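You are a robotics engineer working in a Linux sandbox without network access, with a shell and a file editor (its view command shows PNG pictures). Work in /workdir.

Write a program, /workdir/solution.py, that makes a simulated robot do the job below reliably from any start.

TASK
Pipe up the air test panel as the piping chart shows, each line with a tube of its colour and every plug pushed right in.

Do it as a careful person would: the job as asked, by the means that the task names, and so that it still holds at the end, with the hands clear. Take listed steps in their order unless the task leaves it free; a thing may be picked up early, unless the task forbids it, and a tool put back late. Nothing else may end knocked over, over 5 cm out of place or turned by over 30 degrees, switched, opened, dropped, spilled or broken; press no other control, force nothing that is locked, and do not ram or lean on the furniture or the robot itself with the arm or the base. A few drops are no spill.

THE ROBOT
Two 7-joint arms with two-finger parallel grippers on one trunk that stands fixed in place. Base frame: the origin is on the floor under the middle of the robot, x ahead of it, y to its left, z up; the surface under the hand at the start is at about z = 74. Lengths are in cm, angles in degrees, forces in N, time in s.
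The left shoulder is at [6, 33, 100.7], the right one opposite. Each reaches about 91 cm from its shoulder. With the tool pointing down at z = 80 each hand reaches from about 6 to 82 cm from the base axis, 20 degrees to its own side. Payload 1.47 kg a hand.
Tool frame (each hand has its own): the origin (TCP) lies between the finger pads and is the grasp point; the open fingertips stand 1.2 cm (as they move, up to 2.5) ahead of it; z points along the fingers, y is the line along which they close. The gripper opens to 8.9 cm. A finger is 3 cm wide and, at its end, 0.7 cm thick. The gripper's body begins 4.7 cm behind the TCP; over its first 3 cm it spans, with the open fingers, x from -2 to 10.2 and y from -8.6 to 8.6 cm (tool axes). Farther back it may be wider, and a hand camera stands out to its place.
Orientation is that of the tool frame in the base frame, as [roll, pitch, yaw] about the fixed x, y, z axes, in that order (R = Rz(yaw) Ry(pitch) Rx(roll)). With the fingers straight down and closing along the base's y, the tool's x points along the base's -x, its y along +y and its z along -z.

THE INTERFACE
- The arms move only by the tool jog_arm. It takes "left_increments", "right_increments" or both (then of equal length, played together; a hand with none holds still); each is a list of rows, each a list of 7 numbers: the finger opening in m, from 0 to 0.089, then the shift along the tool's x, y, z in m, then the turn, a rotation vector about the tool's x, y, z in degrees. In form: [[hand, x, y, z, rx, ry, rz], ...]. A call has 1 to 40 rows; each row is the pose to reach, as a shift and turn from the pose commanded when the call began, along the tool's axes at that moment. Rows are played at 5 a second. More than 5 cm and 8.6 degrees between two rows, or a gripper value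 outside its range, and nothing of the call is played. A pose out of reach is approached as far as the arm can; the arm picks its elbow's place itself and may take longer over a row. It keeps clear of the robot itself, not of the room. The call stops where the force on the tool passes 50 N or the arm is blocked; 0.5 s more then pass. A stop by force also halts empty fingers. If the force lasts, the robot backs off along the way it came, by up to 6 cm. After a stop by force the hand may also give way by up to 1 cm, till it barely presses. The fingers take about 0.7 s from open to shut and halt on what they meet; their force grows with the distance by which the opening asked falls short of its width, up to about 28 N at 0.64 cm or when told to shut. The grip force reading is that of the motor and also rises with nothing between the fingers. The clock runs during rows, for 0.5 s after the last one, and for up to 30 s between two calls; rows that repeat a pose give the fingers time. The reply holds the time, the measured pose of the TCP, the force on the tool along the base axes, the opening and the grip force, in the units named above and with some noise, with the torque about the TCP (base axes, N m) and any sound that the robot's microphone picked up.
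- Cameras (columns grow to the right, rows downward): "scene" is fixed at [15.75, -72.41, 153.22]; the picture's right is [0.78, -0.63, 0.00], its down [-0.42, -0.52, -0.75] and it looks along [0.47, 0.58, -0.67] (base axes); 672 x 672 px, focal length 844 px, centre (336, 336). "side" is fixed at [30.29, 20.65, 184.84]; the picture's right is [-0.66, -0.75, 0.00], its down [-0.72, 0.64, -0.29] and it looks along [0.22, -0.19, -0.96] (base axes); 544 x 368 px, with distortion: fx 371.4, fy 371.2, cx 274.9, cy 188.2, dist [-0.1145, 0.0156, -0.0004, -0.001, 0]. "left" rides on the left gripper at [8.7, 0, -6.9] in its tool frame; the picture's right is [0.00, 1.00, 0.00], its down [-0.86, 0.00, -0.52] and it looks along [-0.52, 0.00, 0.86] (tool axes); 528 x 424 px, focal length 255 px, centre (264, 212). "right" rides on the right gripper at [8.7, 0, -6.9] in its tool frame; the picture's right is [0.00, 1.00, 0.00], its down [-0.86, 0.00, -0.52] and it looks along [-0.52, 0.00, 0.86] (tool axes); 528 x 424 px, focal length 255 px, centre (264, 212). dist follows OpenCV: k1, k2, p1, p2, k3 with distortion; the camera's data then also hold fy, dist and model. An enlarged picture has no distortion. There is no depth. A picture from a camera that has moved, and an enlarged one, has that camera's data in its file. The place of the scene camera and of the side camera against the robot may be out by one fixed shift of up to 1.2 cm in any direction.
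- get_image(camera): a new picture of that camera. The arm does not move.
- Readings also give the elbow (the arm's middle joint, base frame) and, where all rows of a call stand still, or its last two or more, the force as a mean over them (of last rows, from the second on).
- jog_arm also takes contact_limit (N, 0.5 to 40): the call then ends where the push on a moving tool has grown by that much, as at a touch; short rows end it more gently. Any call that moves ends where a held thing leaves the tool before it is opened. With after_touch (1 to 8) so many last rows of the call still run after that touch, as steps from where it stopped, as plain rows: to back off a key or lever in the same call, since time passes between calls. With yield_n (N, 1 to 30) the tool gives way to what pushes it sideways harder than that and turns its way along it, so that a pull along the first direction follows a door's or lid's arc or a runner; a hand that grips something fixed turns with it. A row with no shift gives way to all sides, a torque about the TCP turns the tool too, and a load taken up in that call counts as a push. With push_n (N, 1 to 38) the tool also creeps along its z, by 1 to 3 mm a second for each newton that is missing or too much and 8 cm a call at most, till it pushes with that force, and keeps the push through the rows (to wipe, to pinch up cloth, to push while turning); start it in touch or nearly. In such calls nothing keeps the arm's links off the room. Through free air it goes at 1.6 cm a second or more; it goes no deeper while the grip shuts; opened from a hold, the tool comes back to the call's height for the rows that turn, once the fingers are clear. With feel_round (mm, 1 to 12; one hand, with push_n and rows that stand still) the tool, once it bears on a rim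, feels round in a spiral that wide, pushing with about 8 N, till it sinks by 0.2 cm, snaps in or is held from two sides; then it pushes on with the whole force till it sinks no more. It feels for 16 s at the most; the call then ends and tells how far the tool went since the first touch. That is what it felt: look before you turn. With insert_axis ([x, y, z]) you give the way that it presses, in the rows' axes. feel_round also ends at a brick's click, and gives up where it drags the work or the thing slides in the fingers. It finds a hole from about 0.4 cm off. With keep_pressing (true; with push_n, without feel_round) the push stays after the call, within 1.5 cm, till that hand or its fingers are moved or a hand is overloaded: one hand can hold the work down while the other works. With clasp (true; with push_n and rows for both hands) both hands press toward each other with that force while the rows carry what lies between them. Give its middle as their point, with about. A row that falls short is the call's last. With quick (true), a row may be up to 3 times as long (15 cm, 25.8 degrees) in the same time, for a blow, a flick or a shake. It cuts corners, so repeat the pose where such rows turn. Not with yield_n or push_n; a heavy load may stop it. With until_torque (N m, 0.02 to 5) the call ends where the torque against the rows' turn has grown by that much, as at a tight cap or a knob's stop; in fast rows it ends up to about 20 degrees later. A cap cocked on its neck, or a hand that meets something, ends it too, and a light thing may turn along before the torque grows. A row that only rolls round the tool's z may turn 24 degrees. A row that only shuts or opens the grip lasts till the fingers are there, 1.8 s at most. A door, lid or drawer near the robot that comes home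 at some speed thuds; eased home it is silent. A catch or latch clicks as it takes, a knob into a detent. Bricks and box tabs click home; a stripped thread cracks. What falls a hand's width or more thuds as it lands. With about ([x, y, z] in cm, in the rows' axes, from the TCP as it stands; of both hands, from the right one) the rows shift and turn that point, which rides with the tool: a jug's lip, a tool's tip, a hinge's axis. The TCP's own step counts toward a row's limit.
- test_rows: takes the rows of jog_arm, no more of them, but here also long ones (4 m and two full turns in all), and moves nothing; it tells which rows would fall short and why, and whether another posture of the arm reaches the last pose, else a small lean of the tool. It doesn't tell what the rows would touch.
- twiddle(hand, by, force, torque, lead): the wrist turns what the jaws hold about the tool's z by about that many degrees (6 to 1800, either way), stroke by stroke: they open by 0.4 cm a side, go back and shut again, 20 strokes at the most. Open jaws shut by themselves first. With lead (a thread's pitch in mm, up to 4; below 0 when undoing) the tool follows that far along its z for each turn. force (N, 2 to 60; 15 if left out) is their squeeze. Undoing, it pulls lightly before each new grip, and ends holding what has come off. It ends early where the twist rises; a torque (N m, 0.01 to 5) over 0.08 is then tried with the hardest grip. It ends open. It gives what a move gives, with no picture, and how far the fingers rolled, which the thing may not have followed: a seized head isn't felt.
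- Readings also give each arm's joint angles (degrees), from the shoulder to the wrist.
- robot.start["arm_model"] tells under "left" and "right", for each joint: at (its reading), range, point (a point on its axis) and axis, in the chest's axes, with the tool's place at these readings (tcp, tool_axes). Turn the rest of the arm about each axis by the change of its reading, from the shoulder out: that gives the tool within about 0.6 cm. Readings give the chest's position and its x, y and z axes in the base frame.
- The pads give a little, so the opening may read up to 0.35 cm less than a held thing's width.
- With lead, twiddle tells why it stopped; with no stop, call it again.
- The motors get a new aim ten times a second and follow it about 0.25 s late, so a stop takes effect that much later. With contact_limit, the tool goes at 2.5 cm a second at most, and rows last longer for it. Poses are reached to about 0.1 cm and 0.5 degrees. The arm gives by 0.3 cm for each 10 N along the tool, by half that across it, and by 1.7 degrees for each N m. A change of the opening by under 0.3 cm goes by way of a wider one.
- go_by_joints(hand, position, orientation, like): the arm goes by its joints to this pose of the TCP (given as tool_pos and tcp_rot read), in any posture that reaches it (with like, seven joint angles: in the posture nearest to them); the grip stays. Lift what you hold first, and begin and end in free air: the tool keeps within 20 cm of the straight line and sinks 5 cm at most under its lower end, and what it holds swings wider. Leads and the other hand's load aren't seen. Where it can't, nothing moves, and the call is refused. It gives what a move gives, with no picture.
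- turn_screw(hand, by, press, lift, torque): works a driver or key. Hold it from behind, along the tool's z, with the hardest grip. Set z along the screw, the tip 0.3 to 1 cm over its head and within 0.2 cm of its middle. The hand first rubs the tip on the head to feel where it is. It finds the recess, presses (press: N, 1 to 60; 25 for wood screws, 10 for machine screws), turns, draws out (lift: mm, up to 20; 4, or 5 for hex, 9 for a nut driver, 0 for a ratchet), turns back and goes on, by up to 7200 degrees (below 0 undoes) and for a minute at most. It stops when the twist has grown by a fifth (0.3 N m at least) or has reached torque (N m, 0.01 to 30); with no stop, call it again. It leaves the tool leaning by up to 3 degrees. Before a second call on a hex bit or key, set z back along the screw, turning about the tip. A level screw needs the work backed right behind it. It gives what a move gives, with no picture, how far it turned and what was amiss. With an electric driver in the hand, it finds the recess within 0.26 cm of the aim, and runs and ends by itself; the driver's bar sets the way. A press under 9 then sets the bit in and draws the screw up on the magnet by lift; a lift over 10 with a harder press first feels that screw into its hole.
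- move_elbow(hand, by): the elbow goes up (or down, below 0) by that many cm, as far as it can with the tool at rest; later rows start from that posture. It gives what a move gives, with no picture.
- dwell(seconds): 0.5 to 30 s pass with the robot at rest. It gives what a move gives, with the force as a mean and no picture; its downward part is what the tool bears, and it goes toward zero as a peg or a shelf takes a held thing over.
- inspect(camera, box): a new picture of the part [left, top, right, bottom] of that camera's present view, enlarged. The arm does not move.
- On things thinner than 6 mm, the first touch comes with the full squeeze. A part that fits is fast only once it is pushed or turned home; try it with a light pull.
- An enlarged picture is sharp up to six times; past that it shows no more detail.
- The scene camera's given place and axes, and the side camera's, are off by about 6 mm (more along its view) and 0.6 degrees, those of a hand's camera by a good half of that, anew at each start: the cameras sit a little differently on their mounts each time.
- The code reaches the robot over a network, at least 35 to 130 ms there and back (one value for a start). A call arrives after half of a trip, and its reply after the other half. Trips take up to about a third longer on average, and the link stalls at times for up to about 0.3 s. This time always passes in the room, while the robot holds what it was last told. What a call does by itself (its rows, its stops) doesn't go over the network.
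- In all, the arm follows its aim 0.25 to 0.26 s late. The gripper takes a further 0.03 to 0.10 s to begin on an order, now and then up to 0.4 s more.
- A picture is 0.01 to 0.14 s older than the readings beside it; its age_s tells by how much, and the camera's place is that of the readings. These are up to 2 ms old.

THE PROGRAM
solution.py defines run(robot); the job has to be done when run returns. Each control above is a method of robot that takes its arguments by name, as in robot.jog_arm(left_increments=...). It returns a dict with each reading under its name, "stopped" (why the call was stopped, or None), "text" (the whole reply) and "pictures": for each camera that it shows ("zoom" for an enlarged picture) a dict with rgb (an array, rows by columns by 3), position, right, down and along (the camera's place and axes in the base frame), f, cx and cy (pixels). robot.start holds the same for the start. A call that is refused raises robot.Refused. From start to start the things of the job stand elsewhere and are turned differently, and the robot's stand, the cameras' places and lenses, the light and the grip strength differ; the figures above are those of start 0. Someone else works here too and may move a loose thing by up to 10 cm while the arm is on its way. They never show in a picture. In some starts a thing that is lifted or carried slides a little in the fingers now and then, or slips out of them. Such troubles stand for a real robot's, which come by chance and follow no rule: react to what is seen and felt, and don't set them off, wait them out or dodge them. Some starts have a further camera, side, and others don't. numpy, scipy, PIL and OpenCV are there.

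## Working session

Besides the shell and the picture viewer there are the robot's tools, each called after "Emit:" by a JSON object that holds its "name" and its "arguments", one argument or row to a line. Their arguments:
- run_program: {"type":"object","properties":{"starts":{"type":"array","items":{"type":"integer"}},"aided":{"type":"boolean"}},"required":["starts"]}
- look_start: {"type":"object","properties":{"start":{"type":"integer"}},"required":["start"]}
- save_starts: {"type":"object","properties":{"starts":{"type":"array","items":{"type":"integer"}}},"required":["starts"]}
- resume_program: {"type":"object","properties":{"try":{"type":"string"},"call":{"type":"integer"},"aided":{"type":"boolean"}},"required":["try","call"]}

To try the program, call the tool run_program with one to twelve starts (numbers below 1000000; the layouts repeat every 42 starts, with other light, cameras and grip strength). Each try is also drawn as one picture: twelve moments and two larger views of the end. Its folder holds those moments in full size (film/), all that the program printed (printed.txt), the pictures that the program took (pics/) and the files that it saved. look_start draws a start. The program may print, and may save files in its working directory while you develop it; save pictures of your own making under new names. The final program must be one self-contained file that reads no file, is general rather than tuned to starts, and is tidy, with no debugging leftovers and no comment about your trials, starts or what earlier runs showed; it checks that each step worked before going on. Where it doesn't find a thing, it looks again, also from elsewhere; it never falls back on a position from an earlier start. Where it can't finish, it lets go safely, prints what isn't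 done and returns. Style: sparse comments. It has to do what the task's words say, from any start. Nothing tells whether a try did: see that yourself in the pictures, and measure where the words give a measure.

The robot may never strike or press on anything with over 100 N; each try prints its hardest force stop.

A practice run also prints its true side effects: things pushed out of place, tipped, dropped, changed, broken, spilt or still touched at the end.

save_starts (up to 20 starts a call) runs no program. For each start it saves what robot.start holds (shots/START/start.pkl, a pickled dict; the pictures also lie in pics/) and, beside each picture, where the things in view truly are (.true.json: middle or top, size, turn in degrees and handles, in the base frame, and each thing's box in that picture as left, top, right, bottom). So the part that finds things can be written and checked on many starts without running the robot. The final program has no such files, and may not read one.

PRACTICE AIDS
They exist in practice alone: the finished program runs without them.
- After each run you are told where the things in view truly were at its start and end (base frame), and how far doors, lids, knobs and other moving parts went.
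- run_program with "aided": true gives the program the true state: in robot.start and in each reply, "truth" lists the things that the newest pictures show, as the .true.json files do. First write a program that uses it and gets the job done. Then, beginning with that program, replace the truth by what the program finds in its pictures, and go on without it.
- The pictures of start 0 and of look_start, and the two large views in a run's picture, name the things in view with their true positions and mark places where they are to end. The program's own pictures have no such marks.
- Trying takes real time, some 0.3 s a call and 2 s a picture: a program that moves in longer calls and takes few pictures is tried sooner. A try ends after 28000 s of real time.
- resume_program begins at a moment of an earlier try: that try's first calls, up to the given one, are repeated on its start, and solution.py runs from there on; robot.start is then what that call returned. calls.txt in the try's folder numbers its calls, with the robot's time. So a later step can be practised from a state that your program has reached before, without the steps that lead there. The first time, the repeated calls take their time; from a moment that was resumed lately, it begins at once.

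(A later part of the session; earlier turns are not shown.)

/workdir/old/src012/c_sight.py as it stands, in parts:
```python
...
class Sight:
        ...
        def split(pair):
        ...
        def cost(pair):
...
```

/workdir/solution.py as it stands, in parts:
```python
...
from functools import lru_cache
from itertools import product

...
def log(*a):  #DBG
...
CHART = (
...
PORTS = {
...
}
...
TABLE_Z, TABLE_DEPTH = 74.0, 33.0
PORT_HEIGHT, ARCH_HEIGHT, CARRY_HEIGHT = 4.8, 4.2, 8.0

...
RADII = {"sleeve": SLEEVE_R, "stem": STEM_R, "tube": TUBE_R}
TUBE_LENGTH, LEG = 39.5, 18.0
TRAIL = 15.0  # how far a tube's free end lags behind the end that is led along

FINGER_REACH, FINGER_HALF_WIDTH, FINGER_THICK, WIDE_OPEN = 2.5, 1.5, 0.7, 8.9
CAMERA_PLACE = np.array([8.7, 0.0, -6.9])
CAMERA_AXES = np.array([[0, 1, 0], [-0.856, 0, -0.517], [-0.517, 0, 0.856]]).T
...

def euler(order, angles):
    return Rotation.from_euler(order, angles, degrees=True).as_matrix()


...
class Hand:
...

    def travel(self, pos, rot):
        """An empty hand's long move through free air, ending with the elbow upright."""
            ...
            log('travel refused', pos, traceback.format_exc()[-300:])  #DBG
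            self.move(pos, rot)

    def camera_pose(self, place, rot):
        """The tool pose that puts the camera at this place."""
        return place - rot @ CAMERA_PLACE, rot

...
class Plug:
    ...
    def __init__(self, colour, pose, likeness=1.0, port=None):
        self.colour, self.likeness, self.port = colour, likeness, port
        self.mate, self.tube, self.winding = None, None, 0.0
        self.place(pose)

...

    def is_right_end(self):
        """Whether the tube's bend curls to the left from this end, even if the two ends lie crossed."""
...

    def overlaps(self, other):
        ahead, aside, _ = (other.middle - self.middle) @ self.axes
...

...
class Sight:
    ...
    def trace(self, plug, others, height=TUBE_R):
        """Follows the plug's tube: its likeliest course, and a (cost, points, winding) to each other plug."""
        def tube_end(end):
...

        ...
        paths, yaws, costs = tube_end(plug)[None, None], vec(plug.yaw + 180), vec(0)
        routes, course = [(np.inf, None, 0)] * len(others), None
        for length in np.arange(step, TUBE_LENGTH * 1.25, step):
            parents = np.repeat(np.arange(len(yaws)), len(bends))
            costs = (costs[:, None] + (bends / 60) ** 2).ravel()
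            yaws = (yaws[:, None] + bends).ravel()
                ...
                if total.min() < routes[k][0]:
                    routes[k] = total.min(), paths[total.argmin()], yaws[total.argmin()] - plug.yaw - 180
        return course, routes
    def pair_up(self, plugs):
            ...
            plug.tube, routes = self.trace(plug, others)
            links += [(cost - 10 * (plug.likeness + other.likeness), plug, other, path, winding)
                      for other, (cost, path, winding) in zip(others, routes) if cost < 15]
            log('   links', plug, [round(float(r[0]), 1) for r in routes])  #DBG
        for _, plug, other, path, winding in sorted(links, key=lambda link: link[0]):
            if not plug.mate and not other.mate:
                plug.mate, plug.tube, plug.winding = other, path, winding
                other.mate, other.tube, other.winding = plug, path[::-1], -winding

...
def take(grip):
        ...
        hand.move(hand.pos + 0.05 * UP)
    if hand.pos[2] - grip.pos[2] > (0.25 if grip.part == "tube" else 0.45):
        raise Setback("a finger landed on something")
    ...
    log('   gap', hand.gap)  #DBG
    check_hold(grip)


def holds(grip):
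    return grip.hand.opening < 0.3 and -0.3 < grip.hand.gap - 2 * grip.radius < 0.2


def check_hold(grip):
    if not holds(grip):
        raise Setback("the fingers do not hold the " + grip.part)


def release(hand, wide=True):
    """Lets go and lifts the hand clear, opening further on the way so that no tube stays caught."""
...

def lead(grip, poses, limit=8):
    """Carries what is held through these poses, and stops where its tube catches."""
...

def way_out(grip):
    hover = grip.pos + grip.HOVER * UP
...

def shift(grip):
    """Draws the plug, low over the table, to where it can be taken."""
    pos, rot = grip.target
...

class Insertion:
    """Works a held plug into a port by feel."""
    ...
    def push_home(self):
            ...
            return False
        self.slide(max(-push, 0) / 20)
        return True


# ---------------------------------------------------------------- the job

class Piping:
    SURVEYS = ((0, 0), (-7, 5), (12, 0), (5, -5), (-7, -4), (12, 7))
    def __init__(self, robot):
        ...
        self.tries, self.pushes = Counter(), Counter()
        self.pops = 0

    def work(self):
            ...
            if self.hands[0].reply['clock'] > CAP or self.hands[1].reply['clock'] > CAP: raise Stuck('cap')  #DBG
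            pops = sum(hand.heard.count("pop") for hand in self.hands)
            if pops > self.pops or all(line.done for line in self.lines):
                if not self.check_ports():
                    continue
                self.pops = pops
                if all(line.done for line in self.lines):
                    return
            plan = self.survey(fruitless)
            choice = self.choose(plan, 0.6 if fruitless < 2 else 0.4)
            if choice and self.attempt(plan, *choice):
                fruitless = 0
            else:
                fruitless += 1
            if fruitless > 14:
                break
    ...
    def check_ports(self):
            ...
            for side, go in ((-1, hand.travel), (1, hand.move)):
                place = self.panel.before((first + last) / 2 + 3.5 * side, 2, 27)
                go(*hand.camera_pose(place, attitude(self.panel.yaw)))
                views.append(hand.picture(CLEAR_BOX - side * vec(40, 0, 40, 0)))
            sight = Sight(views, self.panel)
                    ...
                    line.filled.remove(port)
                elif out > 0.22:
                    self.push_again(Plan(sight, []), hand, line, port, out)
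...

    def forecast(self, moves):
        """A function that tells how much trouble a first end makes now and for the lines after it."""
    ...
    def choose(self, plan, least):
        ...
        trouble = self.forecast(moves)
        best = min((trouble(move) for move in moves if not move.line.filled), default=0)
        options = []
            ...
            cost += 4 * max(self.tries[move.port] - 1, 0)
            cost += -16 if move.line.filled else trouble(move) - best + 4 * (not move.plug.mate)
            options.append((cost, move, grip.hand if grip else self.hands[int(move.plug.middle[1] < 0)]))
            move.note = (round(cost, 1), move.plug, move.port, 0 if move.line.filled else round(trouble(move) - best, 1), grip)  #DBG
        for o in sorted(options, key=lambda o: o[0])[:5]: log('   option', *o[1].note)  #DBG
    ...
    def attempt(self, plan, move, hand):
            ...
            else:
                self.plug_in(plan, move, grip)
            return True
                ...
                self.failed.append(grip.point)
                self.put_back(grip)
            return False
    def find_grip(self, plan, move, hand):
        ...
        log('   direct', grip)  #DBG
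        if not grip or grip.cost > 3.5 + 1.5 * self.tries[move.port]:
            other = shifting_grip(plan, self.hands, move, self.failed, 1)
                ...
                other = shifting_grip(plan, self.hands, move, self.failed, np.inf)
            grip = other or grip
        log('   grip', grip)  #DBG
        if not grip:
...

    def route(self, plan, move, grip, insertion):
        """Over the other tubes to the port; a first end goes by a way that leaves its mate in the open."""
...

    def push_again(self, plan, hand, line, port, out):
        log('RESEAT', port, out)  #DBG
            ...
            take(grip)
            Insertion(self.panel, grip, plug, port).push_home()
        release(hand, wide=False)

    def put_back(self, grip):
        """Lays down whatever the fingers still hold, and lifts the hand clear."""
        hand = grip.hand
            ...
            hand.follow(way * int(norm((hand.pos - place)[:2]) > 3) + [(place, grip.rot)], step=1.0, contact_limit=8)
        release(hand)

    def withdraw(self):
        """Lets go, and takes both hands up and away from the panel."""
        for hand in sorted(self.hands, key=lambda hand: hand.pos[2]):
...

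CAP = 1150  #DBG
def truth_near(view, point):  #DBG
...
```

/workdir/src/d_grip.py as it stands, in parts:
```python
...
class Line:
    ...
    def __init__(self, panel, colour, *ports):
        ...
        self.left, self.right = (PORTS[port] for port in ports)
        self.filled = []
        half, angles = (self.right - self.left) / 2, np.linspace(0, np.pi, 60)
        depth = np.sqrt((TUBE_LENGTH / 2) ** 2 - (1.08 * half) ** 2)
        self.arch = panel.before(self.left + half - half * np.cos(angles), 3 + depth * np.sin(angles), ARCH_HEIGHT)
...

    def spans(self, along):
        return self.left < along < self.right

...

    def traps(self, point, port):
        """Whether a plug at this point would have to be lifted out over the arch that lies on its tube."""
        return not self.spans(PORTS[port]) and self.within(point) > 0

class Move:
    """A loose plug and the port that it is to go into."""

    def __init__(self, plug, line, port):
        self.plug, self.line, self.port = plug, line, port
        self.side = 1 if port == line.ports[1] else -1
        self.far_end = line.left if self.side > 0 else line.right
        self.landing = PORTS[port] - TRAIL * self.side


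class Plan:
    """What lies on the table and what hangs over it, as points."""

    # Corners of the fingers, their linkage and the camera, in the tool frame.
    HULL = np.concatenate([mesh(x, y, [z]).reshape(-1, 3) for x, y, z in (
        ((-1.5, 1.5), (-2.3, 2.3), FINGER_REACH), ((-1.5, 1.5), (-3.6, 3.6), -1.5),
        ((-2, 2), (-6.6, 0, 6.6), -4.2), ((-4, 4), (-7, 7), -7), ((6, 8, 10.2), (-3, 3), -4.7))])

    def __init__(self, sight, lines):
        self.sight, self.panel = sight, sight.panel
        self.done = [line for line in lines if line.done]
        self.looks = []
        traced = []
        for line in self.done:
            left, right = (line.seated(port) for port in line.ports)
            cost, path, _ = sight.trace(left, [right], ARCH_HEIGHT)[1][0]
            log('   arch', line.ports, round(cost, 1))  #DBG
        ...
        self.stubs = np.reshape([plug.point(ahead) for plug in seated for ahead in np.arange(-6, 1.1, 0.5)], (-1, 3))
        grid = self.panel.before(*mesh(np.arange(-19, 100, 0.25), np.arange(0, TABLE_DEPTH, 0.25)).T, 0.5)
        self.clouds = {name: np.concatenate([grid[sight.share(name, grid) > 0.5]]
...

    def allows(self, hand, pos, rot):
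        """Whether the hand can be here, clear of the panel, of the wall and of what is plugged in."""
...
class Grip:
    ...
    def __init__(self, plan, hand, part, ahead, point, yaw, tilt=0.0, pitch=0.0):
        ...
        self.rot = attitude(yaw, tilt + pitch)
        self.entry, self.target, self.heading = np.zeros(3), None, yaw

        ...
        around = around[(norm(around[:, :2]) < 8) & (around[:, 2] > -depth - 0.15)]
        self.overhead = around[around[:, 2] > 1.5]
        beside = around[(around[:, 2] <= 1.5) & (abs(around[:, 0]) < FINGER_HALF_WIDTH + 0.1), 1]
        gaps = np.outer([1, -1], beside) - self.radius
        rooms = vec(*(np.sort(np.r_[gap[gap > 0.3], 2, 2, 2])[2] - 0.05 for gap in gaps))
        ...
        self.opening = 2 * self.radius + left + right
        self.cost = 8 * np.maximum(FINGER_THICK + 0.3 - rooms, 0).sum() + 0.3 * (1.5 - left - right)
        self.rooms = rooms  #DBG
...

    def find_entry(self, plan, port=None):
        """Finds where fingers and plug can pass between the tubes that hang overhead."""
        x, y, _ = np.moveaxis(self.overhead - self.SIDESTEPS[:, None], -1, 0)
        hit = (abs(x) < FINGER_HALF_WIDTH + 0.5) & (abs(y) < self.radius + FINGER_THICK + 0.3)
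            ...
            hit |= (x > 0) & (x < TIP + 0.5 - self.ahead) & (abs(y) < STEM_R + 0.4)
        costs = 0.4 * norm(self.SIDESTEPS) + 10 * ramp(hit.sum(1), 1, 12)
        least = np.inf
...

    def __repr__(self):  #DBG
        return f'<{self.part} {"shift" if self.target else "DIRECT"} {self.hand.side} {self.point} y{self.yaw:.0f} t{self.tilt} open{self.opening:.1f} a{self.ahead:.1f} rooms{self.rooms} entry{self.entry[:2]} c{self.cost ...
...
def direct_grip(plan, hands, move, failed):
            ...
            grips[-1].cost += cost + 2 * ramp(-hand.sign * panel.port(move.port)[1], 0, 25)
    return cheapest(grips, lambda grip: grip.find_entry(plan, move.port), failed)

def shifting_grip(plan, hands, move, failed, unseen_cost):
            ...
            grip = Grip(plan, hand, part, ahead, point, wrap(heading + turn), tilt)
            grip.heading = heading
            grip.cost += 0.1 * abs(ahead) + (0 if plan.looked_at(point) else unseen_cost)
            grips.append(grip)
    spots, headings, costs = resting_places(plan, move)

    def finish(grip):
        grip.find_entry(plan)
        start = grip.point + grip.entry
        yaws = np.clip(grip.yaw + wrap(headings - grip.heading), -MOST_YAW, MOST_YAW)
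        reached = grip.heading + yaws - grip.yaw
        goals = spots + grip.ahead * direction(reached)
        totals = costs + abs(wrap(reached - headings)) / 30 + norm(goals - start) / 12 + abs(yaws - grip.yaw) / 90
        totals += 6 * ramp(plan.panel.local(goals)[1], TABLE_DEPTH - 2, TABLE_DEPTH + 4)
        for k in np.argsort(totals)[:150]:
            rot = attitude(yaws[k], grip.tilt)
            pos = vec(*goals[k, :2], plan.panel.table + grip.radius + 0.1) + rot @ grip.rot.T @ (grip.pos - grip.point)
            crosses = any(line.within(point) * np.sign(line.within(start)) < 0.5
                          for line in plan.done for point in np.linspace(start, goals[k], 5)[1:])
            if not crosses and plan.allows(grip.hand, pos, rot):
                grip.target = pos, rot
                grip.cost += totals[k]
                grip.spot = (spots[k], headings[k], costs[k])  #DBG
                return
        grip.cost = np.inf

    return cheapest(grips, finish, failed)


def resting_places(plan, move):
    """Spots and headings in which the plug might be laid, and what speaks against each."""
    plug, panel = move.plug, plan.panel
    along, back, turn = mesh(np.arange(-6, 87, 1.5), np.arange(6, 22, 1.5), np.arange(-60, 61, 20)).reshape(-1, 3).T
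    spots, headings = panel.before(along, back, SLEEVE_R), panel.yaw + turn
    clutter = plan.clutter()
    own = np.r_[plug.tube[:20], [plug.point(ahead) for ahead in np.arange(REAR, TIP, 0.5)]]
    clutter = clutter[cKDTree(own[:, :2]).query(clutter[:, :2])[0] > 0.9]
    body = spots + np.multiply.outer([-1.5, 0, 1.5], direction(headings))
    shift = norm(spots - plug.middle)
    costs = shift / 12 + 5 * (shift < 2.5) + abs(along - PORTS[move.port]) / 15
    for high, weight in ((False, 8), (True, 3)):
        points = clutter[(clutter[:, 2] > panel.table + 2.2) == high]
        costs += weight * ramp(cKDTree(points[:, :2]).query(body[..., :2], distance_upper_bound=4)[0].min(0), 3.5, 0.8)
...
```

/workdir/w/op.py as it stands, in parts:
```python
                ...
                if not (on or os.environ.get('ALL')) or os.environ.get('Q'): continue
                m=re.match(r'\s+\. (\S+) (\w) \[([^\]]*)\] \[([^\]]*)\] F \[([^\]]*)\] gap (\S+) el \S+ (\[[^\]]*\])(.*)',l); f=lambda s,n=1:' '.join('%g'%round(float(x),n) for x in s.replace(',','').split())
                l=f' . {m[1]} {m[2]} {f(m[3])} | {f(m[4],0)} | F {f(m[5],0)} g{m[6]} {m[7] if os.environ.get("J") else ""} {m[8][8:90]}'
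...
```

View /tmp/a.png

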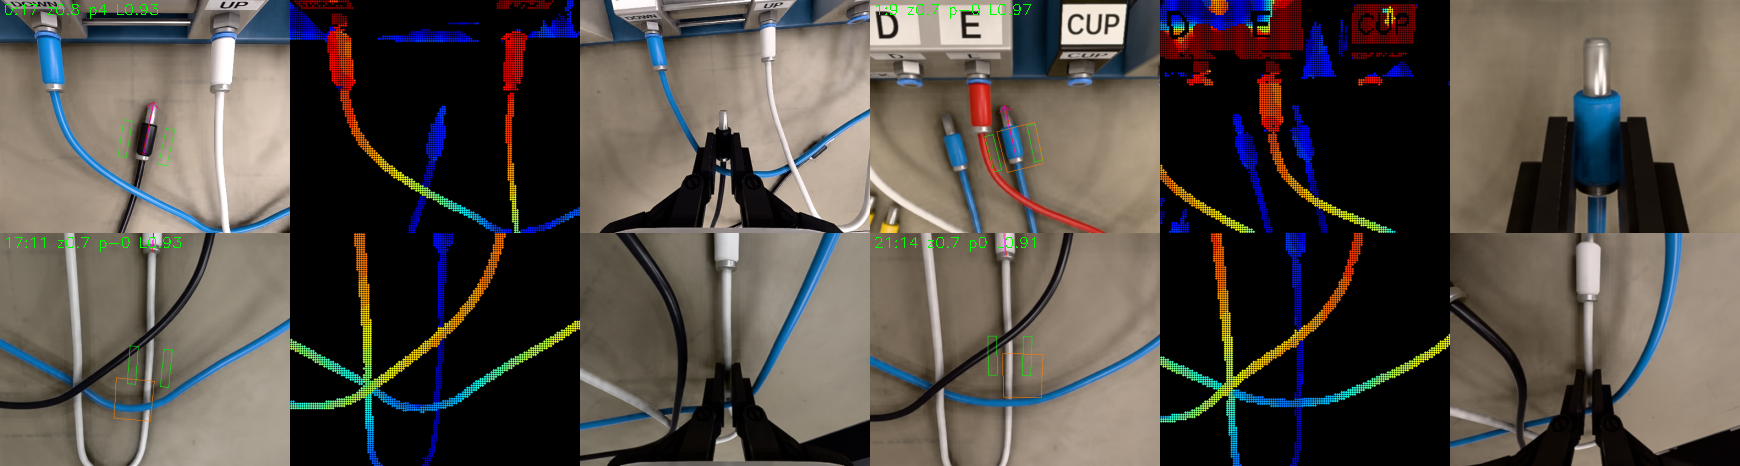

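```bash
cd /workdir && cat > w/gs.py <<'EOF'
# grip statistics: gs.py RUNGLOB
from su import *
rows=[]
for r in sorted(glob.glob(sys.argv[1])):
    for k,o in enumerate(ops(r)):
        g=get(o,'grip')
        if not g or 'DIRECT' not in g[0]: continue
        m=re.search(r'y(\S+) t(\S+) open(\S+) a(\S+) rooms\[([^\]]*)\] entry\[([^\]]*)\] c([^>]+)',g[0]); f=lambda s:np.array(s.split(),float)
        d=get(o,'down'); dz=f(re.search(r'\[([^\]]*)\]',d[0])[1])[2] if d else np.nan
        gap=float(get(o,'gap')[0].split()[1]) if get(o,'gap') else np.nan
        h=get(o,'HELD'); t=h and ast.literal_eval(h[0][h[0].index('] ')+2:]); tl=t[0][3] if t else None
        sb=get(o,'SETBACK'); q=pplug(get(o,'fitted')[0])
        rows.append((round(float(np.linalg.norm(f(m[6]))),1),float(m[2]),float(f(m[5]).min()),float(m[4]),float(dz),gap,round(q.pitch),tl,len(get(o,'nudge')),' '.join(sb[0].split()[-2:]) if sb else '',r.split('start')[1]+':%d'%k))
plain=[x for x in rows if x[0]==0 and x[1]==15 and x[2]>1 and not x[9] and x[8]<14 and x[4]<.25]
print(len(rows),'plain ok',len(plain),'gap',np.percentile([x[5] for x in plain],[0,5,50,100]),'dz',np.percentile([x[4] for x in plain],[0,50,95,100]))
print('entry tilt room ahead dz gap pitch truetilt nudges')
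for x in sorted(rows,key=lambda x:x[:3]):
    if x not in plain: print(*x)
EOF
./py w/gs.py 'runs/016*' | grep -v ' 0:[2-9] \| 0:2[0-9]\| 0:3[0-9]' | column -c 200
```

```text
bash: column: command not found
```

```bash
cd /workdir && ./py w/gs.py 'runs/016*' | grep -v ' 0:[2-9]$\| 0:2[0-9]\| 0:3[0-9]'
```

```text
180 plain ok 74 gap [1.34 1.35 1.4  1.44] dz [-0.14 -0.02  0.08  0.14]
entry tilt room ahead dz gap pitch truetilt nudges
0.0 15.0 0.28 -0.3 0.19 1.35 0 90 24  8:19
0.0 15.0 0.46 -0.3 0.08 1.38 13 None 9  33:17
0.0 15.0 0.62 -0.8 0.08 1.44 0 None 11  3:11
0.0 15.0 0.62 -0.3 0.36 1.35 0 90 12  7:11
0.0 15.0 0.63 -0.3 0.43 1.27 0 90 10 the sleeve 0:1
0.0 15.0 0.76 -0.3 0.81 nan 0 None 0 on something 8:22
0.0 15.0 0.84 -0.8 0.05 1.38 0 90 11  1:4
0.0 15.0 0.98 -0.3 0.14 1.39 0 90 10  0:11
0.0 15.0 0.99 -0.3 0.05 1.43 0 90 9  17:8
0.0 15.0 1.85 -0.3 0.14 1.4 0 96 20  34:7
0.0 15.0 1.95 -0.3 0.09 1.36 4 None 0 the way 0:17
0.0 15.0 1.95 -0.3 0.28 1.31 0 None 10  41:3
0.0 15.0 1.95 -0.3 0.1 1.39 -6 91 18  8:9
0.0 22.0 1.21 -0.2 -0.04 1.4 9 86 14  1:10
0.0 22.0 1.95 -0.2 0.08 1.36 5 None 0 the way 0:18
0.0 22.0 1.95 -0.2 0.07 1.39 0 90 10  14:2
0.0 22.0 1.95 -0.2 -0.03 1.4 0 90 11  14:10
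0.0 22.0 1.95 -0.2 0.02 1.41 -6 None 10  14:12
0.0 22.0 1.95 -0.2 -0.05 1.37 0 None 11  17:2
0.0 22.0 1.95 -0.2 0.01 1.43 0 90 11  17:6
0.0 22.0 1.95 -0.2 -0.04 1.37 -10 91 9  38:9
0.0 30.0 0.72 0.0 0.07 1.42 -7 None 10  0:14
0.0 30.0 0.73 0.0 0.42 0.0 -5 None 0 the sleeve 41:25
0.0 30.0 0.85 0.0 0.11 1.39 5 None 9  3:6
0.0 30.0 1.36 0.0 0.03 1.42 0 None 11  3:7
0.0 30.0 1.48 0.0 0.07 1.38 0 88 16  7:13
0.0 30.0 1.95 0.0 -0.06 1.37 0 90 10  1:3
0.0 30.0 1.95 0.0 -0.08 1.34 0 87 11  3:3
0.0 30.0 1.95 0.0 -0.04 1.43 0 90 9  3:5
0.0 30.0 1.95 0.0 -0.03 1.41 0 90 9  34:19
0.0 30.0 1.95 -0.5 -0.02 1.35 0 93 10  38:4
0.0 30.0 1.95 0.0 0.06 1.34 0 89 11  7:4
0.0 30.0 1.95 0.0 -0.04 1.41 0 90 13  7:6
0.0 30.0 1.95 0.0 0.1 1.37 0 90 12  7:10
0.5 15.0 1.65 -0.3 -0.09 1.4 0 None 9  38:21
0.5 15.0 1.95 -0.3 -0.04 1.41 0 91 10  41:6
0.5 15.0 1.95 -0.3 0.01 1.38 0 90 9  41:7
0.5 22.0 0.69 -0.2 0.92 nan 5 None 0 on something 38:5
0.5 22.0 1.12 -0.2 -0.04 1.35 5 89 10  38:6
0.5 30.0 0.49 0.0 0.71 nan 0 None 0 on something 41:11
0.5 30.0 1.95 -0.5 0.18 1.37 0 101 104 go in 1:9
0.5 30.0 1.95 0.0 -0.03 1.42 0 91 11  21:6
0.7 15.0 1.95 -0.3 0.26 1.38 -5 93 10  14:8
0.7 15.0 1.95 -0.3 0.06 1.39 0 90 10  7:5
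1.0 15.0 1.95 -0.3 -0.01 1.42 0 None 9  14:11
1.0 15.0 1.95 -0.3 0.03 1.42 0 94 20  33:10
1.0 15.0 1.95 -0.3 -0.01 1.42 0 90 11  34:17
1.0 15.0 1.95 -0.3 0.01 1.37 0 None 18  7:17
1.0 22.0 1.95 -0.2 0.08 1.41 0 None 10  34:16
1.0 22.0 1.95 -0.2 0.17 1.37 0 None 9  8:4
1.1 15.0 1.95 -0.3 0.15 1.41 0 90 10  3:16
1.1 15.0 1.95 -0.3 -0.02 1.4 0 None 10  41:17
1.1 15.0 1.95 -0.3 0.16 1.38 0 90 11  7:9
1.1 15.0 1.95 -0.3 -0.03 1.42 0 None 9  7:16
1.1 15.0 1.95 -0.3 0.22 1.39 0 None 10  8:13
1.1 22.0 0.29 -0.2 1.28 nan 0 None 0 on something 34:9
1.4 15.0 0.89 -0.8 0.71 nan 0 None 0 on something 7:14
1.4 22.0 1.95 -0.2 -0.07 1.4 0 90 12  17:10
1.5 15.0 1.95 -0.3 -0.01 1.38 0 90 10  17:9
1.6 15.0 0.34 -0.3 -0.1 1.25 6 None 8 the sleeve 41:20
1.6 15.0 1.95 -0.3 -0.06 1.39 0 90 11  38:2
1.6 22.0 1.95 -0.2 0.65 nan 0 None 0 on something 17:4
1.6 22.0 1.95 -0.2 0.39 1.41 0 None 11  17:5
1.8 15.0 1.95 -0.3 0.15 1.41 0 90 9  1:2
1.8 15.0 1.95 -0.3 0.08 1.42 0 90 11  21:5
1.8 15.0 1.95 -0.3 -0.01 1.41 0 91 12  21:11
1.8 15.0 1.95 -0.3 0.44 1.37 0 None 9  33:4
1.8 22.0 1.95 -0.2 -0.05 1.41 0 None 10  41:22
2.0 15.0 1.95 -0.3 0.29 1.36 0 None 9  1:8
2.0 15.0 1.95 -0.3 0.39 1.35 0 93 18  14:17
2.0 15.0 1.95 -0.3 0.02 1.39 0 90 11  41:5
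2.1 15.0 1.95 -0.3 0.03 1.38 0 90 10  14:6
2.1 15.0 1.95 -0.3 -0.01 1.37 0 90 10  21:13
2.1 22.0 1.95 -0.2 0.51 nan 0 None 0 on something 17:3
2.2 15.0 1.95 -0.3 0.27 1.35 0 90 9  33:13
2.5 15.0 1.48 -0.3 -0.09 1.36 -5 90 14  8:5
2.5 15.0 1.95 -0.3 0.27 1.42 -9 95 9  0:12
2.5 15.0 1.95 -0.3 0.85 nan 0 None 0 on something 33:3
2.5 15.0 1.95 -0.3 0.22 1.36 0 None 9  34:5
2.5 15.0 1.95 -0.3 0.11 1.42 0 90 13  34:22
2.5 15.0 1.95 -0.3 0.31 1.25 0 None 0 the sleeve 7:3
2.7 15.0 1.95 -0.3 1.06 nan 0 None 0 on something 1:7
2.7 15.0 1.95 -0.3 0.2 1.36 0 None 9  14:5
2.7 15.0 1.95 -0.3 0.24 0.0 0 None 0 the sleeve 14:7
2.7 15.0 1.95 -0.3 0.27 1.41 0 90 10  3:14
2.7 15.0 1.95 -0.3 -0.03 1.38 -7 96 10  34:20
2.8 15.0 1.95 -0.3 0.15 1.4 -4 None 9  38:22
2.9 15.0 1.95 -0.3 0.07 1.41 -7 92 9  21:12
2.9 15.0 1.95 -0.3 0.91 nan 0 None 0 on something 3:15
2.9 15.0 1.95 -0.3 1.72 nan 0 None 0 on something 8:3
3.2 15.0 1.95 -0.3 -0.0 1.4 0 87 10  33:9
3.2 22.0 1.95 -0.2 -0.03 1.41 0 90 11  14:9
5.4 15.0 0.43 -0.8 0.55 nan 0 None 0 on something 1:17
5.6 15.0 1.95 -0.3 0.06 1.41 0 None 12  21:8
5.7 15.0 1.95 -0.3 0.02 0.02 -6 None 0 the sleeve 41:15
6.4 22.0 1.95 -0.2 0.33 1.19 0 None 0 the sleeve 3:8
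6.7 15.0 1.95 -0.3 0.32 2.44 -5 None 0 the sleeve 41:14
```

```bash
cd /workdir && cat w/ed.py && sed -n 1,45p src/b_panel.py
```

```text
def sub(f,*pairs):
    f='/workdir/src/'+{'a':'a_base','b':'b_panel','c':'c_sight','d':'d_grip','e':'e_job'}[f]+'.py'
    s=open(f).read()
    for a,b in zip(pairs[::2],pairs[1::2]):
        if isinstance(a,tuple):
            assert s.count(a[0])==1,(s.count(a[0]),a[0])
            i=s.index(a[0]); j=s.index(a[1],i+1); s=s[:i]+b+s[j:]
        else:
            assert s.count(a)==1,(s.count(a),a)
            s=s.replace(a,b)
    open(f,'w').write(s)
# ---------------------------------------------------------------- the panel

class Panel:
    """The row of ports: the first one's mouth, and the way in."""

    def __init__(self, origin, yaw=0.0):
        self.origin, self.yaw = np.array(origin, float), yaw
        self.axes = heading_axes(yaw)
        self.inward = self.axes[:, 0]
        self.table = self.origin[2] - PORT_HEIGHT

    def port(self, name):
        return self.origin - PORTS[name] * self.axes[:, 1]

    def local(self, points):
        x, y, z = np.moveaxis((points - self.origin) @ self.axes, -1, 0)
        return -y, -x, z + PORT_HEIGHT

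    def before(self, along, back, height):
        """A point by its distance along the row, in front of it, and over the table."""
        return self.origin + np.stack(np.broadcast_arrays(-back, -along, height - PORT_HEIGHT), -1) @ self.axes.T

    def on_table(self, points):
        along, back, _ = self.local(points)
        return (along > -19) & (along < 100) & (back > -0.4) & (back < TABLE_DEPTH)


def upright_circle(count):
    angles = np.arange(count) * 2 * np.pi / count
    return np.stack([0 * angles, np.cos(angles), np.sin(angles)], -1)


def blueness(view):
    rgb = view.rgb.astype(np.float32)
    return np.maximum(rgb[..., 2] - 0.5 * (rgb[..., 0] + rgb[..., 1]), 0)


def ring_likeness(view, blue, points):
    circle = upright_circle(10)
    ring, hole, around = (sample(blue, view.project(points[..., None, :] + r * circle))
                          for r in (0.6, 0.15, 1.25))
    return np.sort(ring, -1)[..., :7].mean(-1) - 0.4 * hole.mean(-1) - 0.8 * around.mean(-1)


def find_row(views):
```

```bash
cd /workdir && cat > /tmp/ed1.py <<'EOF'
from ed import sub
sub('a', "PORT_HEIGHT, ARCH_HEIGHT, CARRY_HEIGHT = 4.8, 4.2, 8.0", "PORT_HEIGHT, ARCH_HEIGHT, CARRY_HEIGHT, HANG_HEIGHT = 4.8, 4.2, 8.0, 38.0",
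    ("TUBE_LENGTH, LEG", "\nFINGER_REACH,"), "TUBE_LENGTH, LEG = 39.5, 20.0  # a tube keeps its U shape; LEG reaches from a plug's middle to the bend\n",
    "def euler(order", '''def distance(cloud, points):
    """How far each point is from the nearest one of a cloud, seen from above."""
    return np.minimum(cKDTree(cloud[:, :2]).query(points[..., :2], distance_upper_bound=8)[0], 8)


def euler(order''',
    "    def travel(self", '''    def within_reach(self, pos, rot):
        """This pose, drawn level toward the shoulder if the arm is too short for it."""
        while self.stretch(pos, rot) > 0.97:
            pos = pos - unit(self.wrist(pos, rot) * vec(1, 1, 0))
        return pos, rot

    def travel(self''',
    """            self.move(pos, rot)

    def camera_pose""", """            self.move(pos, rot)
        if self.stopped and norm(self.pos - pos) > 3:
            raise Stuck(f"the {self.side} arm was held up on its way")

    def camera_pose""")
sub('c', "self.mate, self.tube, self.winding = None, None, 0.0", "self.mate = self.tube = None",
    ("    def is_right_end", "    def overlaps"), '''    def is_right_end(self, ahead=-LEG):
        """Whether this end's leg is the right one of the two, by default at the tube's bend."""
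        across = self.mate.point(ahead) - self.point(ahead)
        return across @ (self.axes[:, 1] + self.mate.axes[:, 1]) > 0

    def crosses_mate(self):
        return bool(self.mate) and self.is_right_end() != self.is_right_end(REAR)

    def lies_under_mate(self, cloud):
        """Tells by the heights of the tube's points which of two crossed legs is the lower one."""
        legs = []
        for end in (self, self.mate):
            x, y, _ = ((cloud - end.middle) @ heading_axes(end.yaw)).T
            legs.append((abs(y) < 0.4) & (x < REAR - 0.3) & (x > -10))
        own, other = (cloud[leg & ~(legs[0] & legs[1]), 2] for leg in legs)
        rise = own.mean() - other.mean() if len(own) and len(other) else 0
        return rise < 0.02 * (self.pitch - self.mate.pitch)

''',
    "and a (cost, points, winding) to each", "and a (cost, points) to each",
    "[(np.inf, None, 0)]", "[(np.inf, None)]",
    "paths[total.argmin()], yaws[total.argmin()] - plug.yaw - 180", "paths[total.argmin()]",
    "            costs = (costs[:, None] + (bends / 60) ** 2).ravel()", "            ease = np.interp(abs(length - TUBE_LENGTH / 2), (5, 9), (60, 30))\n            costs = (costs[:, None] + (bends / ease) ** 2).ravel()",
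    "plug, other, path, winding)\n", "plug, other, path)\n", "(cost, path, winding) in zip", "(cost, path) in zip",
    "other, path, winding in sorted", "other, path in sorted",
    "plug.mate, plug.tube, plug.winding = other, path, winding", "plug.mate, plug.tube = other, path",
    "other.mate, other.tube, other.winding = plug, path[::-1], -winding", "other.mate, other.tube = plug, path[::-1]")
sub('d', "        self.filled = []\n", "        self.filled, self.rests, self.lower_end = [], [], None\n",
    "(1.08 * half)", "(1.15 * half)",
    ("\n    def spans(self", "class Plan:"), '''

class Move:
    """A loose plug and the port that it is to go into."""

    # Ways to lay a hanging tube down, measured from its first port toward its second: where the hand
    # comes down (along, back, turn), and how the tube then lies (its bend along, its free leg's turn).
    LAYS = (((8, 11, 60), (-3, 63)), ((12, 8, 0), (0.6, 46)), ((5, 4, 0), (1.3, 33)))

    def __init__(self, plug, line, port):
        self.plug, self.line, self.port = plug, line, port
        self.side = 1 if port == line.ports[1] else -1
        self.first, self.lay = not line.filled, 0

    def landings(self):
        """For each way to lay the tube, points along the plug at its free end."""
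        plug, panel = self.plug, self.line.panel
        width = self.side * (plug.mate.middle - plug.middle) @ plug.axes[:, 1] if plug.mate else 5
        bend, turn = np.transpose([lies for _, lies in self.LAYS])
        bends = panel.before(PORTS[self.port] - self.side * bend, LEG + 3.5, 0)
        legs = direction(panel.yaw + self.side * (turn - 25 * ramp(width, 4.5, -4.5)))
        return bends[:, None] + legs[:, None] * (LEG + vec(-1.5, 0, 1.5))[:, None]


''',
    "cost, path, _ = sight.trace", "cost, path = sight.trace",
    "        grid = self.panel.before(*mesh(np.arange(-19, 100, 0.25)", "        self.fixed = np.concatenate([self.stubs] + [line.arch for line in self.done])\n        grid = self.panel.before(*mesh(np.arange(-19, 100, 0.25)",
    ("    def traps(self, point, port):\n        return any", "    def allows"), '''    def burden(self, plug, colour):
        """About how many tubes of another colour lie over the plug's; those near the plug count for more."""
        points = np.linspace(plug.tube[:-1], plug.tube[1:], 3, endpoint=False)
        weights = 1 + 3 * ramp(np.arange(points.shape[1]), 16, 6)
        return (colour != plug.colour) * ramp(self.sight.share(colour, points), 0.4, 0.8).mean(0) @ weights

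''',
    """        self.overhead = around[around[:, 2] > 1.5]
        beside = around[(around[:, 2] <= 1.5) & (abs(around[:, 0]) < FINGER_HALF_WIDTH + 0.1), 1]
""", """        lean = 0.6 * np.tan(np.radians(tilt)) * np.maximum(around[:, 2], 0)
        around[:, 0] -= np.clip(around[:, 0], -lean, 0)
        self.overhead = around[around[:, 2] > 2]
        beside = around[(around[:, 2] <= 2) & (abs(around[:, 0]) < FINGER_HALF_WIDTH + 0.1), 1]
""",
    "self.cost = 8 * np.maximum(FINGER_THICK", "self.cost = 12 * np.maximum(FINGER_THICK",
    "self.entry, self.target, self.heading = np.zeros(3), None, yaw", "self.entry, self.target, self.rest = np.zeros(3), None, None",
    ("    def find_entry", "        x, y, _ = np.move"), '''    def find_entry(self, plan):
        """Finds where fingers and plug can pass between the tubes that hang overhead."""
''',
    ("        costs = 0.4 * norm(self.SIDESTEPS)", "    def __repr__"), '''        steps = norm(self.SIDESTEPS)
        costs = 0.6 * steps + 3 * ramp(steps, 1.5, 3) + 12 * ramp(hit.sum(1), 1, 12)
        for k in np.argsort(costs)[:60]:
            self.entry = heading_axes(self.yaw) @ self.SIDESTEPS[k]
            if plan.allows(self.hand, self.pos + self.entry + self.HOVER * UP, self.rot):
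                self.cost += costs[k]
                return
        self.cost = np.inf

''',
    "grip.find_entry(plan, move.port)", "grip.find_entry(plan)")
s=open('/workdir/src/d_grip.py').read()
s=s[:s.index("            grip.heading = heading\n")]+'''            grip.cost += 0.1 * abs(ahead) + (0 if plan.looked_at(point) else unseen_cost)
            grip.cost += 4 * ramp(distance(plan.fixed, point), 3.5, 1.5)
            grips.append(grip)
    rests = Rests(plan, move)

    def finish(grip):
        grip.find_entry(plan)
        rests.aim(grip, grip.point + grip.entry)

    return cheapest(grips, finish, failed)


class Rests:
    """Spots and headings in which a plug might be laid, and what speaks against each."""

    def __init__(self, plan, move):
        self.plan, self.plug = plan, move.plug
        plug, panel = move.plug, plan.panel
        along, back, turn = mesh(np.arange(-6, 87, 1.5), np.arange(6, 22, 1.5), range(-75, 76, 15)).reshape(-1, 3).T
        self.spots, self.headings = panel.before(along, back, SLEEVE_R), panel.yaw + turn
        clutter = plan.clutter()
        own = np.r_[plug.tube[:20], [plug.point(ahead) for ahead in np.arange(REAR, TIP, 0.5)]]
        clutter = clutter[distance(own, clutter) > 0.9]
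        body = self.spots + np.multiply.outer([-1.5, 0, 1.5], direction(self.headings))
        self.costs = (6 * ramp(distance(clutter, body).min(0), 3.5, 0.8) + abs(turn) / 90
                      + 5 * ramp(distance(plan.fixed, body).min(0), 4.5, 1.5))
        for spot in move.line.rests + [plug.middle]:
            self.costs += 4 * (norm(self.spots - spot) < 2.5)
        bends = self.spots - LEG * direction(self.headings)
        if not move.first:
            # With one end plugged in, the tube springs back unless it is left close to its own shape.
            seated = move.line.seated(move.line.filled[0])
            self.costs += 8 * ramp(norm((bends - seated.point(-LEG - 2))[:, :2]), 2.5, 8)
            self.costs += 6 * ramp(abs(-move.side * turn - 40), 15, 40)
        elif plug.mate:
            spread = (along - panel.local(plug.mate.middle)[0]) * move.side
            self.costs += 3 * ramp(spread, 4, 0) + norm(bends - plug.point(-LEG)) / 15

    def aim(self, grip, start):
        """Gives the grip the best pose to lay the plug down in, coming from start, and adds its cost."""
        plan, plug = self.plan, self.plug
        turns = wrap(self.headings - plug.yaw)
        arm = grip.point - plug.middle
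        goals = self.spots + norm(arm[:2]) * direction(bearing(arm) + turns)
        ways = np.linspace(start if start[2] < plan.panel.table + PORT_HEIGHT else goals, goals, 9)[1:]
        sideways = abs((self.spots - plug.middle) @ plug.axes[:, 1])
        totals = (self.costs + norm(goals - start) / 8 + abs(turns) / 60
                  + 0.5 * sideways * ramp(-grip.ahead, 10, 18)
                  + 12 * ramp(distance(plan.fixed, ways).min(0), 3, 1)
                  + 6 * ramp(plan.panel.local(goals)[1], TABLE_DEPTH - 2, TABLE_DEPTH + 4)
                  + 100 * (abs(grip.yaw + turns) > MOST_YAW))
        for k in np.argsort(totals)[:150]:
            rot = attitude(grip.yaw + turns[k], grip.tilt)
            pos = vec(*goals[k, :2], plan.panel.table + grip.radius + 0.1) + rot @ grip.rot.T @ (grip.pos - grip.point)
            if totals[k] < 100 and plan.allows(grip.hand, pos, rot):
                grip.target, grip.rest = (pos, rot), self.spots[k]
                grip.cost += totals[k]
                grip.spot = (self.spots[k], self.headings[k], self.costs[k], totals[k])  #DBG
                return
        grip.cost = np.inf


'''
open('/workdir/src/d_grip.py','w').write(s)

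sub('a', "from itertools import product", "from itertools import islice, product")
sub('e', """    if hand.pos[2] - grip.pos[2] > (0.25 if grip.part == "tube" else 0.45):""", """    high = hand.pos[2] - grip.pos[2]
    if high > (0.25 if grip.part == "tube" else 0.45):""",
"""    check_hold(grip)


def holds(grip):
    return grip.hand.opening < 0.3 and -0.3 < grip.hand.gap - 2 * grip.radius < 0.2


def check_hold(grip):
    if not holds(grip):
""", """    check_hold(grip)
    if high > 0.25 and hand.gap < 2 * grip.radius - 0.1:
        raise Setback("the grip is too shallow")


def check_hold(grip):
    if not -0.3 < grip.hand.gap - 2 * grip.radius < 0.2:
""",
("def release(hand", "def lead("), '''def release(hand, guard=6):
    """Lets go and lifts the hand clear. The fingers stay narrow until they are above all tubes."""
    hand.move(opening=max(2.6, hand.gap), hold=1)
    hand.rebase()
    care = dict(step=1.5, **({"contact_limit": guard} if guard else {}))
    for height, opening in ((TABLE_Z + 11, hand.opening), (TABLE_Z + 19, WIDE_OPEN)):
        for _ in range(4):
            if hand.move(vec(*hand.pos[:2], max(hand.pos[2], height)), opening=opening, **care):
                break
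            log('   HOOKED', hand.force)  #DBG
            hand.move(hand.pos + 3 * unit(hand.force), **care)


''',
("def way_out(grip)", "class Insertion"), '''def way_out(grip, lift=Grip.HOVER):
    hover = grip.pos + lift * UP
    return [(hover, grip.rot), (hover + grip.entry, grip.rot)]


def shift(grip):
    """Draws the plug, low over the table, to where it can be taken."""
    pos, rot = grip.target
    log('   shift to', pos, grip.spot)  #DBG
    lead(grip, way_out(grip, 1.2) + [(pos + 1.2 * UP, rot)], limit=6)
    grip.hand.picture()  #DBG
    grip.hand.move(vec(*grip.hand.aim_pos[:2], pos[2]), step=0.4, contact_limit=5)
    release(grip.hand)


''',
"""        self.slide(max(-push, 0) / 20)
        return True
""", """        self.slide(max(-push, 0) / 20)
        return True

    def succeeds(self):
        entries = (aside for aside in self.SEARCH if self.enter(aside))
        return any(self.push_home() for _ in islice(entries, 2))
""",
"        self.pops = 0\n", "        self.pops, self.doubtful = 0, False\n",
("            pops = sum(hand.heard", "            if fruitless > 14"), '''            pops = sum(hand.heard.count("pop") for hand in self.hands)
            if self.doubtful or pops > self.pops or all(line.done for line in self.lines):
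                if not self.check_ports():
                    continue
                self.pops, self.doubtful = pops, False
                if all(line.done for line in self.lines):
                    return
            plan = self.survey(fruitless)
            choice = self.choose(plan, 0.6 if fruitless < 2 else 0.4)
            fruitless = 0 if choice and self.attempt(plan, *choice) else fruitless + 1
''',
"3.5 * side, 2, 27", "4.5 * side, 2, 27", "vec(40, 0, 40, 0)", "vec(52, 0, 52, 0)",
"elif out > 0.22:", "elif out > (0.22 if self.pushes[port] else 0.14):",
("    def forecast(self, moves)", "        best = min((trouble"), '''    def forecast(self, plan, moves):
        """A function that tells how much trouble a first end makes now and for the lines after it."""
        starts = [move for move in moves if move.first]
        loose = {move.line: move.plug for move in starts}
        fresh = frozenset(loose)

        @lru_cache(None)
        def hindrance(move, line, piped):
            plug = move.plug
            if piped:
                room = 3.5 + 2 * ramp(self.panel.local(plug.middle)[1], 9, 5)
                return (4 * ramp(distance(line.arch, plug.middle), room, 0.8)
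                        + 8 * ramp(distance(line.arch, move.landings()).min(1), 4.5, 1))
            if line is move.line or line not in loose:
                return vec(0, 0.2, 0.6) / len(CHART)
            other = loose[line]
            tube = np.r_[other.tube, [end.point(1) for end in (other, other.mate) if end]]
            burden = plan.burden(plug, line.colour) if distance(tube, plug.tube).min() < 1 else 0
            return 0.6 * min(burden, 6) + 2.5 * ramp(distance(tube, move.landings()).min(1), 3.5, 1)

        @lru_cache(None)
        def trouble(move, waiting=fresh):
            costs = sum(hindrance(move, line, bool(line.filled) or line in fresh - waiting) for line in self.lines)
            if waiting == fresh:
                move.lay = costs.argmin()
                move.costs = costs  #DBG
            rest = waiting - {move.line}
            return costs.min() + min((trouble(other, rest) for other in starts if other.line in rest), default=0)

        return trouble

    def is_pinned(self, plan, move):
        """Whether the tube lies crossed with this end below, so that the other would ride up on it."""
        plug, line = move.plug, move.line
        if not (move.first and plug.crosses_mate()):
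            line.lower_end = None
        elif not line.lower_end:
            with suppress(Setback):
                close = self.look_closely(plan, self.hands[int(plug.middle[1] < 0)], plug.point(-3))
                ends = [Plug(end.colour, end.pose) for end in (plug, plug.mate)]
                for end, mate in zip(ends, ends[::-1]):
                    close.locate(end, plan.sight.view_of(end.middle).place)
                    end.mate = mate
                under = ends[0].lies_under_mate(plan.clouds[plug.colour])
                line.lower_end = next(port for port in line.ports if (port == move.port) == under)
                log('   lower end', line.lower_end, ends)  #DBG
        return line.lower_end == move.port

    def choose(self, plan, least):
        """The move to make next and the hand for it, or None."""
        moves = [move for colour in COLOURS for move in self.moves(plan.sight, colour, least)]
        moves = [move for move in moves if not self.is_pinned(plan, move)]
        trouble = self.forecast(plan, moves)
''',
"for move in moves if not move.line.filled), default=0)", "for move in moves if move.first), default=0)",
"cost += -16 if move.line.filled else trouble(move) - best + 4 * (not move.plug.mate)", "cost += trouble(move) - best + 4 * (not move.plug.mate) if move.first else -16",
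"0 if move.line.filled else round(trouble(move) - best, 1), grip)", "(round(trouble(move), 1), move.costs) if move.first else 0, grip)",
"""                shift(grip)
            else:""", """                move.line.rests.append(grip.rest)
                move.line.lower_end = None
                shift(grip)
            else:""",
"self.put_back(grip)", "self.put_back(plan, move, grip)",
"grip.cost > 3.5 + 1.5 * self.tries[move.port]", "grip.cost > 2.5 + 1.5 * self.tries[move.port]",
"            grip = other or grip\n", "            grip = other if other and (not grip or other.cost < grip.cost + 8) else grip\n            log('   other', other)  #DBG\n",
("    def route(self, plan", "    def push_again"), '''    def plug_in(self, move, grip):
        hand, along = grip.hand, PORTS[move.port]
        insertion = Insertion(self.panel, grip, move.plug, move.port)
        top = insertion.pose(along, 0, HANG_HEIGHT if move.first else CARRY_HEIGHT)[0][2]
        lifted = hand.within_reach(vec(*(grip.pos + grip.entry)[:2], top), grip.rot)
        if not lead(grip, way_out(grip) + [lifted]):
            raise Setback("the tube caught as it was lifted")
        if move.first:
            self.lay_tube(move, hand, insertion)
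        if not lead(grip, [insertion.pose(along, 2, CARRY_HEIGHT), insertion.pose(along, 1.2, PORT_HEIGHT)]):
            raise Setback("the tube caught on the way")
        held(grip.hand, 'ready', insertion.tip)  #DBG
        move.line.filled.append(move.port)
        self.doubtful = True
        if not insertion.succeeds():
            raise Setback("the plug did not go in")
        log('   PLUGGED', move.port)  #DBG
        self.doubtful = False
        release(hand, guard=None)

    def lay_tube(self, move, hand, insertion):
        """Lowers the hanging tube so that its free end comes to lie in the open, on top of the rest."""
        aside, back, turn = move.LAYS[move.lay][0]
        log('   LAY', move.lay, self.panel.local(move.landings()[move.lay, 1])[:2], move.plug.mate and round(move.side * (move.plug.mate.middle - move.plug.middle) @ move.plug.axes[:, 1], 1))  #DBG
        rot = euler("z", move.side * turn) @ insertion.rot
        high, low = (hand.within_reach(insertion.pose(PORTS[move.port] - move.side * aside, back, height)[0], rot)
                     for height in (HANG_HEIGHT, 12))
        self.make_way(hand, high[0], low[0])
        halfway = hand.within_reach((hand.pos + high[0]) / 2, insertion.rot)
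        if not (hand.follow([halfway, high], step=2.5, hold=3) and hand.move(*low, step=1.5)):
            raise Setback("the hand was stopped on the way")

''',
"self.plug_in(plan, move, grip)", "self.plug_in(move, grip)",
"""            Insertion(self.panel, grip, plug, port).push_home()
        release(hand, wide=False)
""", """            Insertion(self.panel, grip, plug, port).push_home()
        if hand.gap < 0.3:
            line.filled.remove(port)
        release(hand)
""",
("    def put_back(self", "    def withdraw"), '''    def put_back(self, plan, move, grip):
        """Lays down whatever the fingers still hold, and lifts the hand clear."""
        hand = grip.hand
        if hand.opening < 0.3 < hand.gap and hand.pos[2] > grip.pos[2] + 1:
            way, grip.target = [], (grip.pos + grip.entry + 0.3 * UP, grip.rot)
            if norm((hand.pos - grip.target[0])[:2]) > 3 and hand.pos[2] > self.panel.table + PORT_HEIGHT + 1:
                Rests(plan, move).aim(grip, hand.pos)
                drawn = hand.pos - self.panel.inward * max(0, 6 - self.panel.local(hand.pos)[1])
                height = max(hand.pos[2], self.panel.table + CARRY_HEIGHT + 2)
                way = [(drawn, hand.aim_rot), (vec(*drawn[:2], height), hand.aim_rot),
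                       (vec(*grip.target[0][:2], height), grip.target[1])]
            hand.follow(way + [grip.target], step=1.0, contact_limit=8)
        release(hand)

''',
"""                release(hand, wide=False)
            if self.panel:
                hand.travel(vec(36, 28 * hand.sign, 108), attitude())""", """                release(hand)
            if self.panel:
                with suppress(Stuck):
                    hand.travel(vec(36, 28 * hand.sign, 108), attitude())""",
"CAP = 1150", "CAP = 1400")
EOF
./py /tmp/ed1.py && ./mk && python3 -m pyflakes solution.py 2>/dev/null; grep -h "stopped" runs/016*/log.txt | sed 's/.*stopped/stopped/' | sed 's/row [0-9]*//' | cut -c1-110 | sort | uniq -c
cat > w/t.py <<'EOF'
from su import *
from S import *
import io
for r in sorted(glob.glob('runs/016*')):
    O=ops(r); j,plan=job_at(r,O[0]['sv']); t=time.time()
    moves=[m for c in COLOURS for m in j.moves(plan.sight,c,.6)]; n=len(moves); t1=time.time(); seq=[]
    while moves:
        tr=j.forecast(plan,moves); m=min(moves,key=tr); seq.append(f'{SH(m.port)}{m.lay}({m.costs.min():.1f})'+'x'*int(m.plug.crosses_mate())+'?'*(not m.plug.mate))
        m.line.filled=list(m.line.ports); moves=[x for x in moves if x.line is not m.line]
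    print(r[-7:],n,round(t1-t,1),round(time.time()-t1,2),*seq)
EOF
./py w/t.py
```

```text
      1 stopped (left hand)': 'the force on the tool passed its limit at 56 N (the readings are from after the stop); 
      1 stopped (left hand)': 'the force on the tool passed its limit at 58 N (the readings are from after the stop); 
      2 stopped (left hand)': 'the force on the tool passed its limit at 60 N (the readings are from after the stop); 
      1 stopped (left hand)': 'the force on the tool passed its limit at 68 N (the readings are from after the stop); 
      1 stopped (left hand)': 'the force on the tool passed its limit at 70 N (the readings are from after the stop); 
      1 stopped (left hand)': 'the force on the tool passed its limit at 72 N (the readings are from after the stop); 
      1 stopped (left hand)': 'the force on the tool passed its limit at 73 N (the readings are from after the stop); 
      1 stopped (right hand)': 'the force on the tool passed its limit at 50 N (the readings are from after the stop);
      1 stopped (right hand)': 'the force on the tool passed its limit at 54 N (the readings are from after the stop);
      1 stopped (right hand)': 'the force on the tool passed its limit at 71 N (the readings are from after the stop);
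     24 stopped in  (left hand): the force on the tool changed by as much as was asked; the commanded pose now lies on
      1 stopped in  (left hand): the force on the tool passed its limit at 50 N (the readings are from after the stop)
      1 stopped in  (left hand): the force on the tool passed its limit at 56 N (the readings are from after the stop)
      1 stopped in  (left hand): the force on the tool passed its limit at 58 N (the readings are from after the stop)
      1 stopped in  (left hand): the force on the tool passed its limit at 60 N (the readings are from after the stop)
      1 stopped in  (left hand): the force on the tool passed its limit at 65 N (the readings are from after the stop)
      1 stopped in  (left hand): the held thing left the tool; the commanded pose is now the measured one'}
     66 stopped in  (right hand): the force on the tool changed by as much as was asked; the commanded pose now lies o
      1 stopped in  (right hand): the force on the tool passed its limit at 54 N (the readings are from after the stop
      1 stopped in  (right hand): the force on the tool passed its limit at 56 N (the readings are from after the stop
      1 stopped in  (right hand): the force on the tool passed its limit at 57 N (the readings are from after the stop
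      1 stopped in  (right hand): the held thing left the tool; the commanded pose is now the measured one'}
_start0 14 4.3 0.15 SHUT0(0.0) C0(1.4) AIR2(0.1)x CUP0(4.9) DOWN2(0.5) IN2(0.2) A2(3.4)
_start1 14 4.2 0.16 DOWN0(0.0) AIR1(0.0) OPEN2(0.1) D2(6.2) CUP2(7.6) IN2(1.3) A2(4.0)
start14 14 3.8 0.13 SHUT0(0.6) AIR2(0.1) OPEN0(7.6) CUP0(4.9) DOWN0(0.0) IN2(0.1) A2(2.1)
start17 14 4.6 0.13 IN2(1.2) D2(1.8) DOWN2(0.1) AIR2(0.1) OPEN0(4.3) A2(2.8) CUP0(7.1)
start21 14 4.5 0.19 SHUT0(0.0) AIR2(0.9) DOWN2(0.1) OPEN2(7.0) CUP0(5.0) IN2(4.1) UP0(3.8)
_start3 14 4.4 0.13 SHUT0(0.0) C1(0.0) E2(0.1)x VAC2(10.2)x DOWN2(0.2) IN2(0.1) A2(3.3)
start33 14 3.6 0.13 C0(0.0) E2(0.1) SHUT2(3.4)x CUP0(6.7) B0(0.0) IN2(1.8) A2(3.4)
start34 14 4.3 0.14 D1(2.7)x AIR2(0.1) OPEN0(4.2) CUP0(5.6) B0(0.8) IN2(2.9) A2(3.2)
start38 14 4.3 0.15 C0(0.5)x SHUT0(0.4)x E2(0.1)x CUP0(5.7) OUT0(1.0) DOWN2(1.0) A2(3.4)
start41 14 4.2 0.15 OUT2(1.3) DOWN2(0.1) C0(5.3) A2(4.6) CUP0(0.0) E2(0.9) SHUT1(6.3)
_start7 14 4.1 0.13 OPEN0(0.0) E2(0.1) D2(7.1) CUP0(4.9) B0(0.0) IN2(1.2)? A2(3.4)
_start8 14 4.0 0.14 C0(0.0) E2(0.1) SHUT2(2.3)x CUP0(4.9) DOWN1(1.7) A1(0.0)x IN2(0.6)x
```

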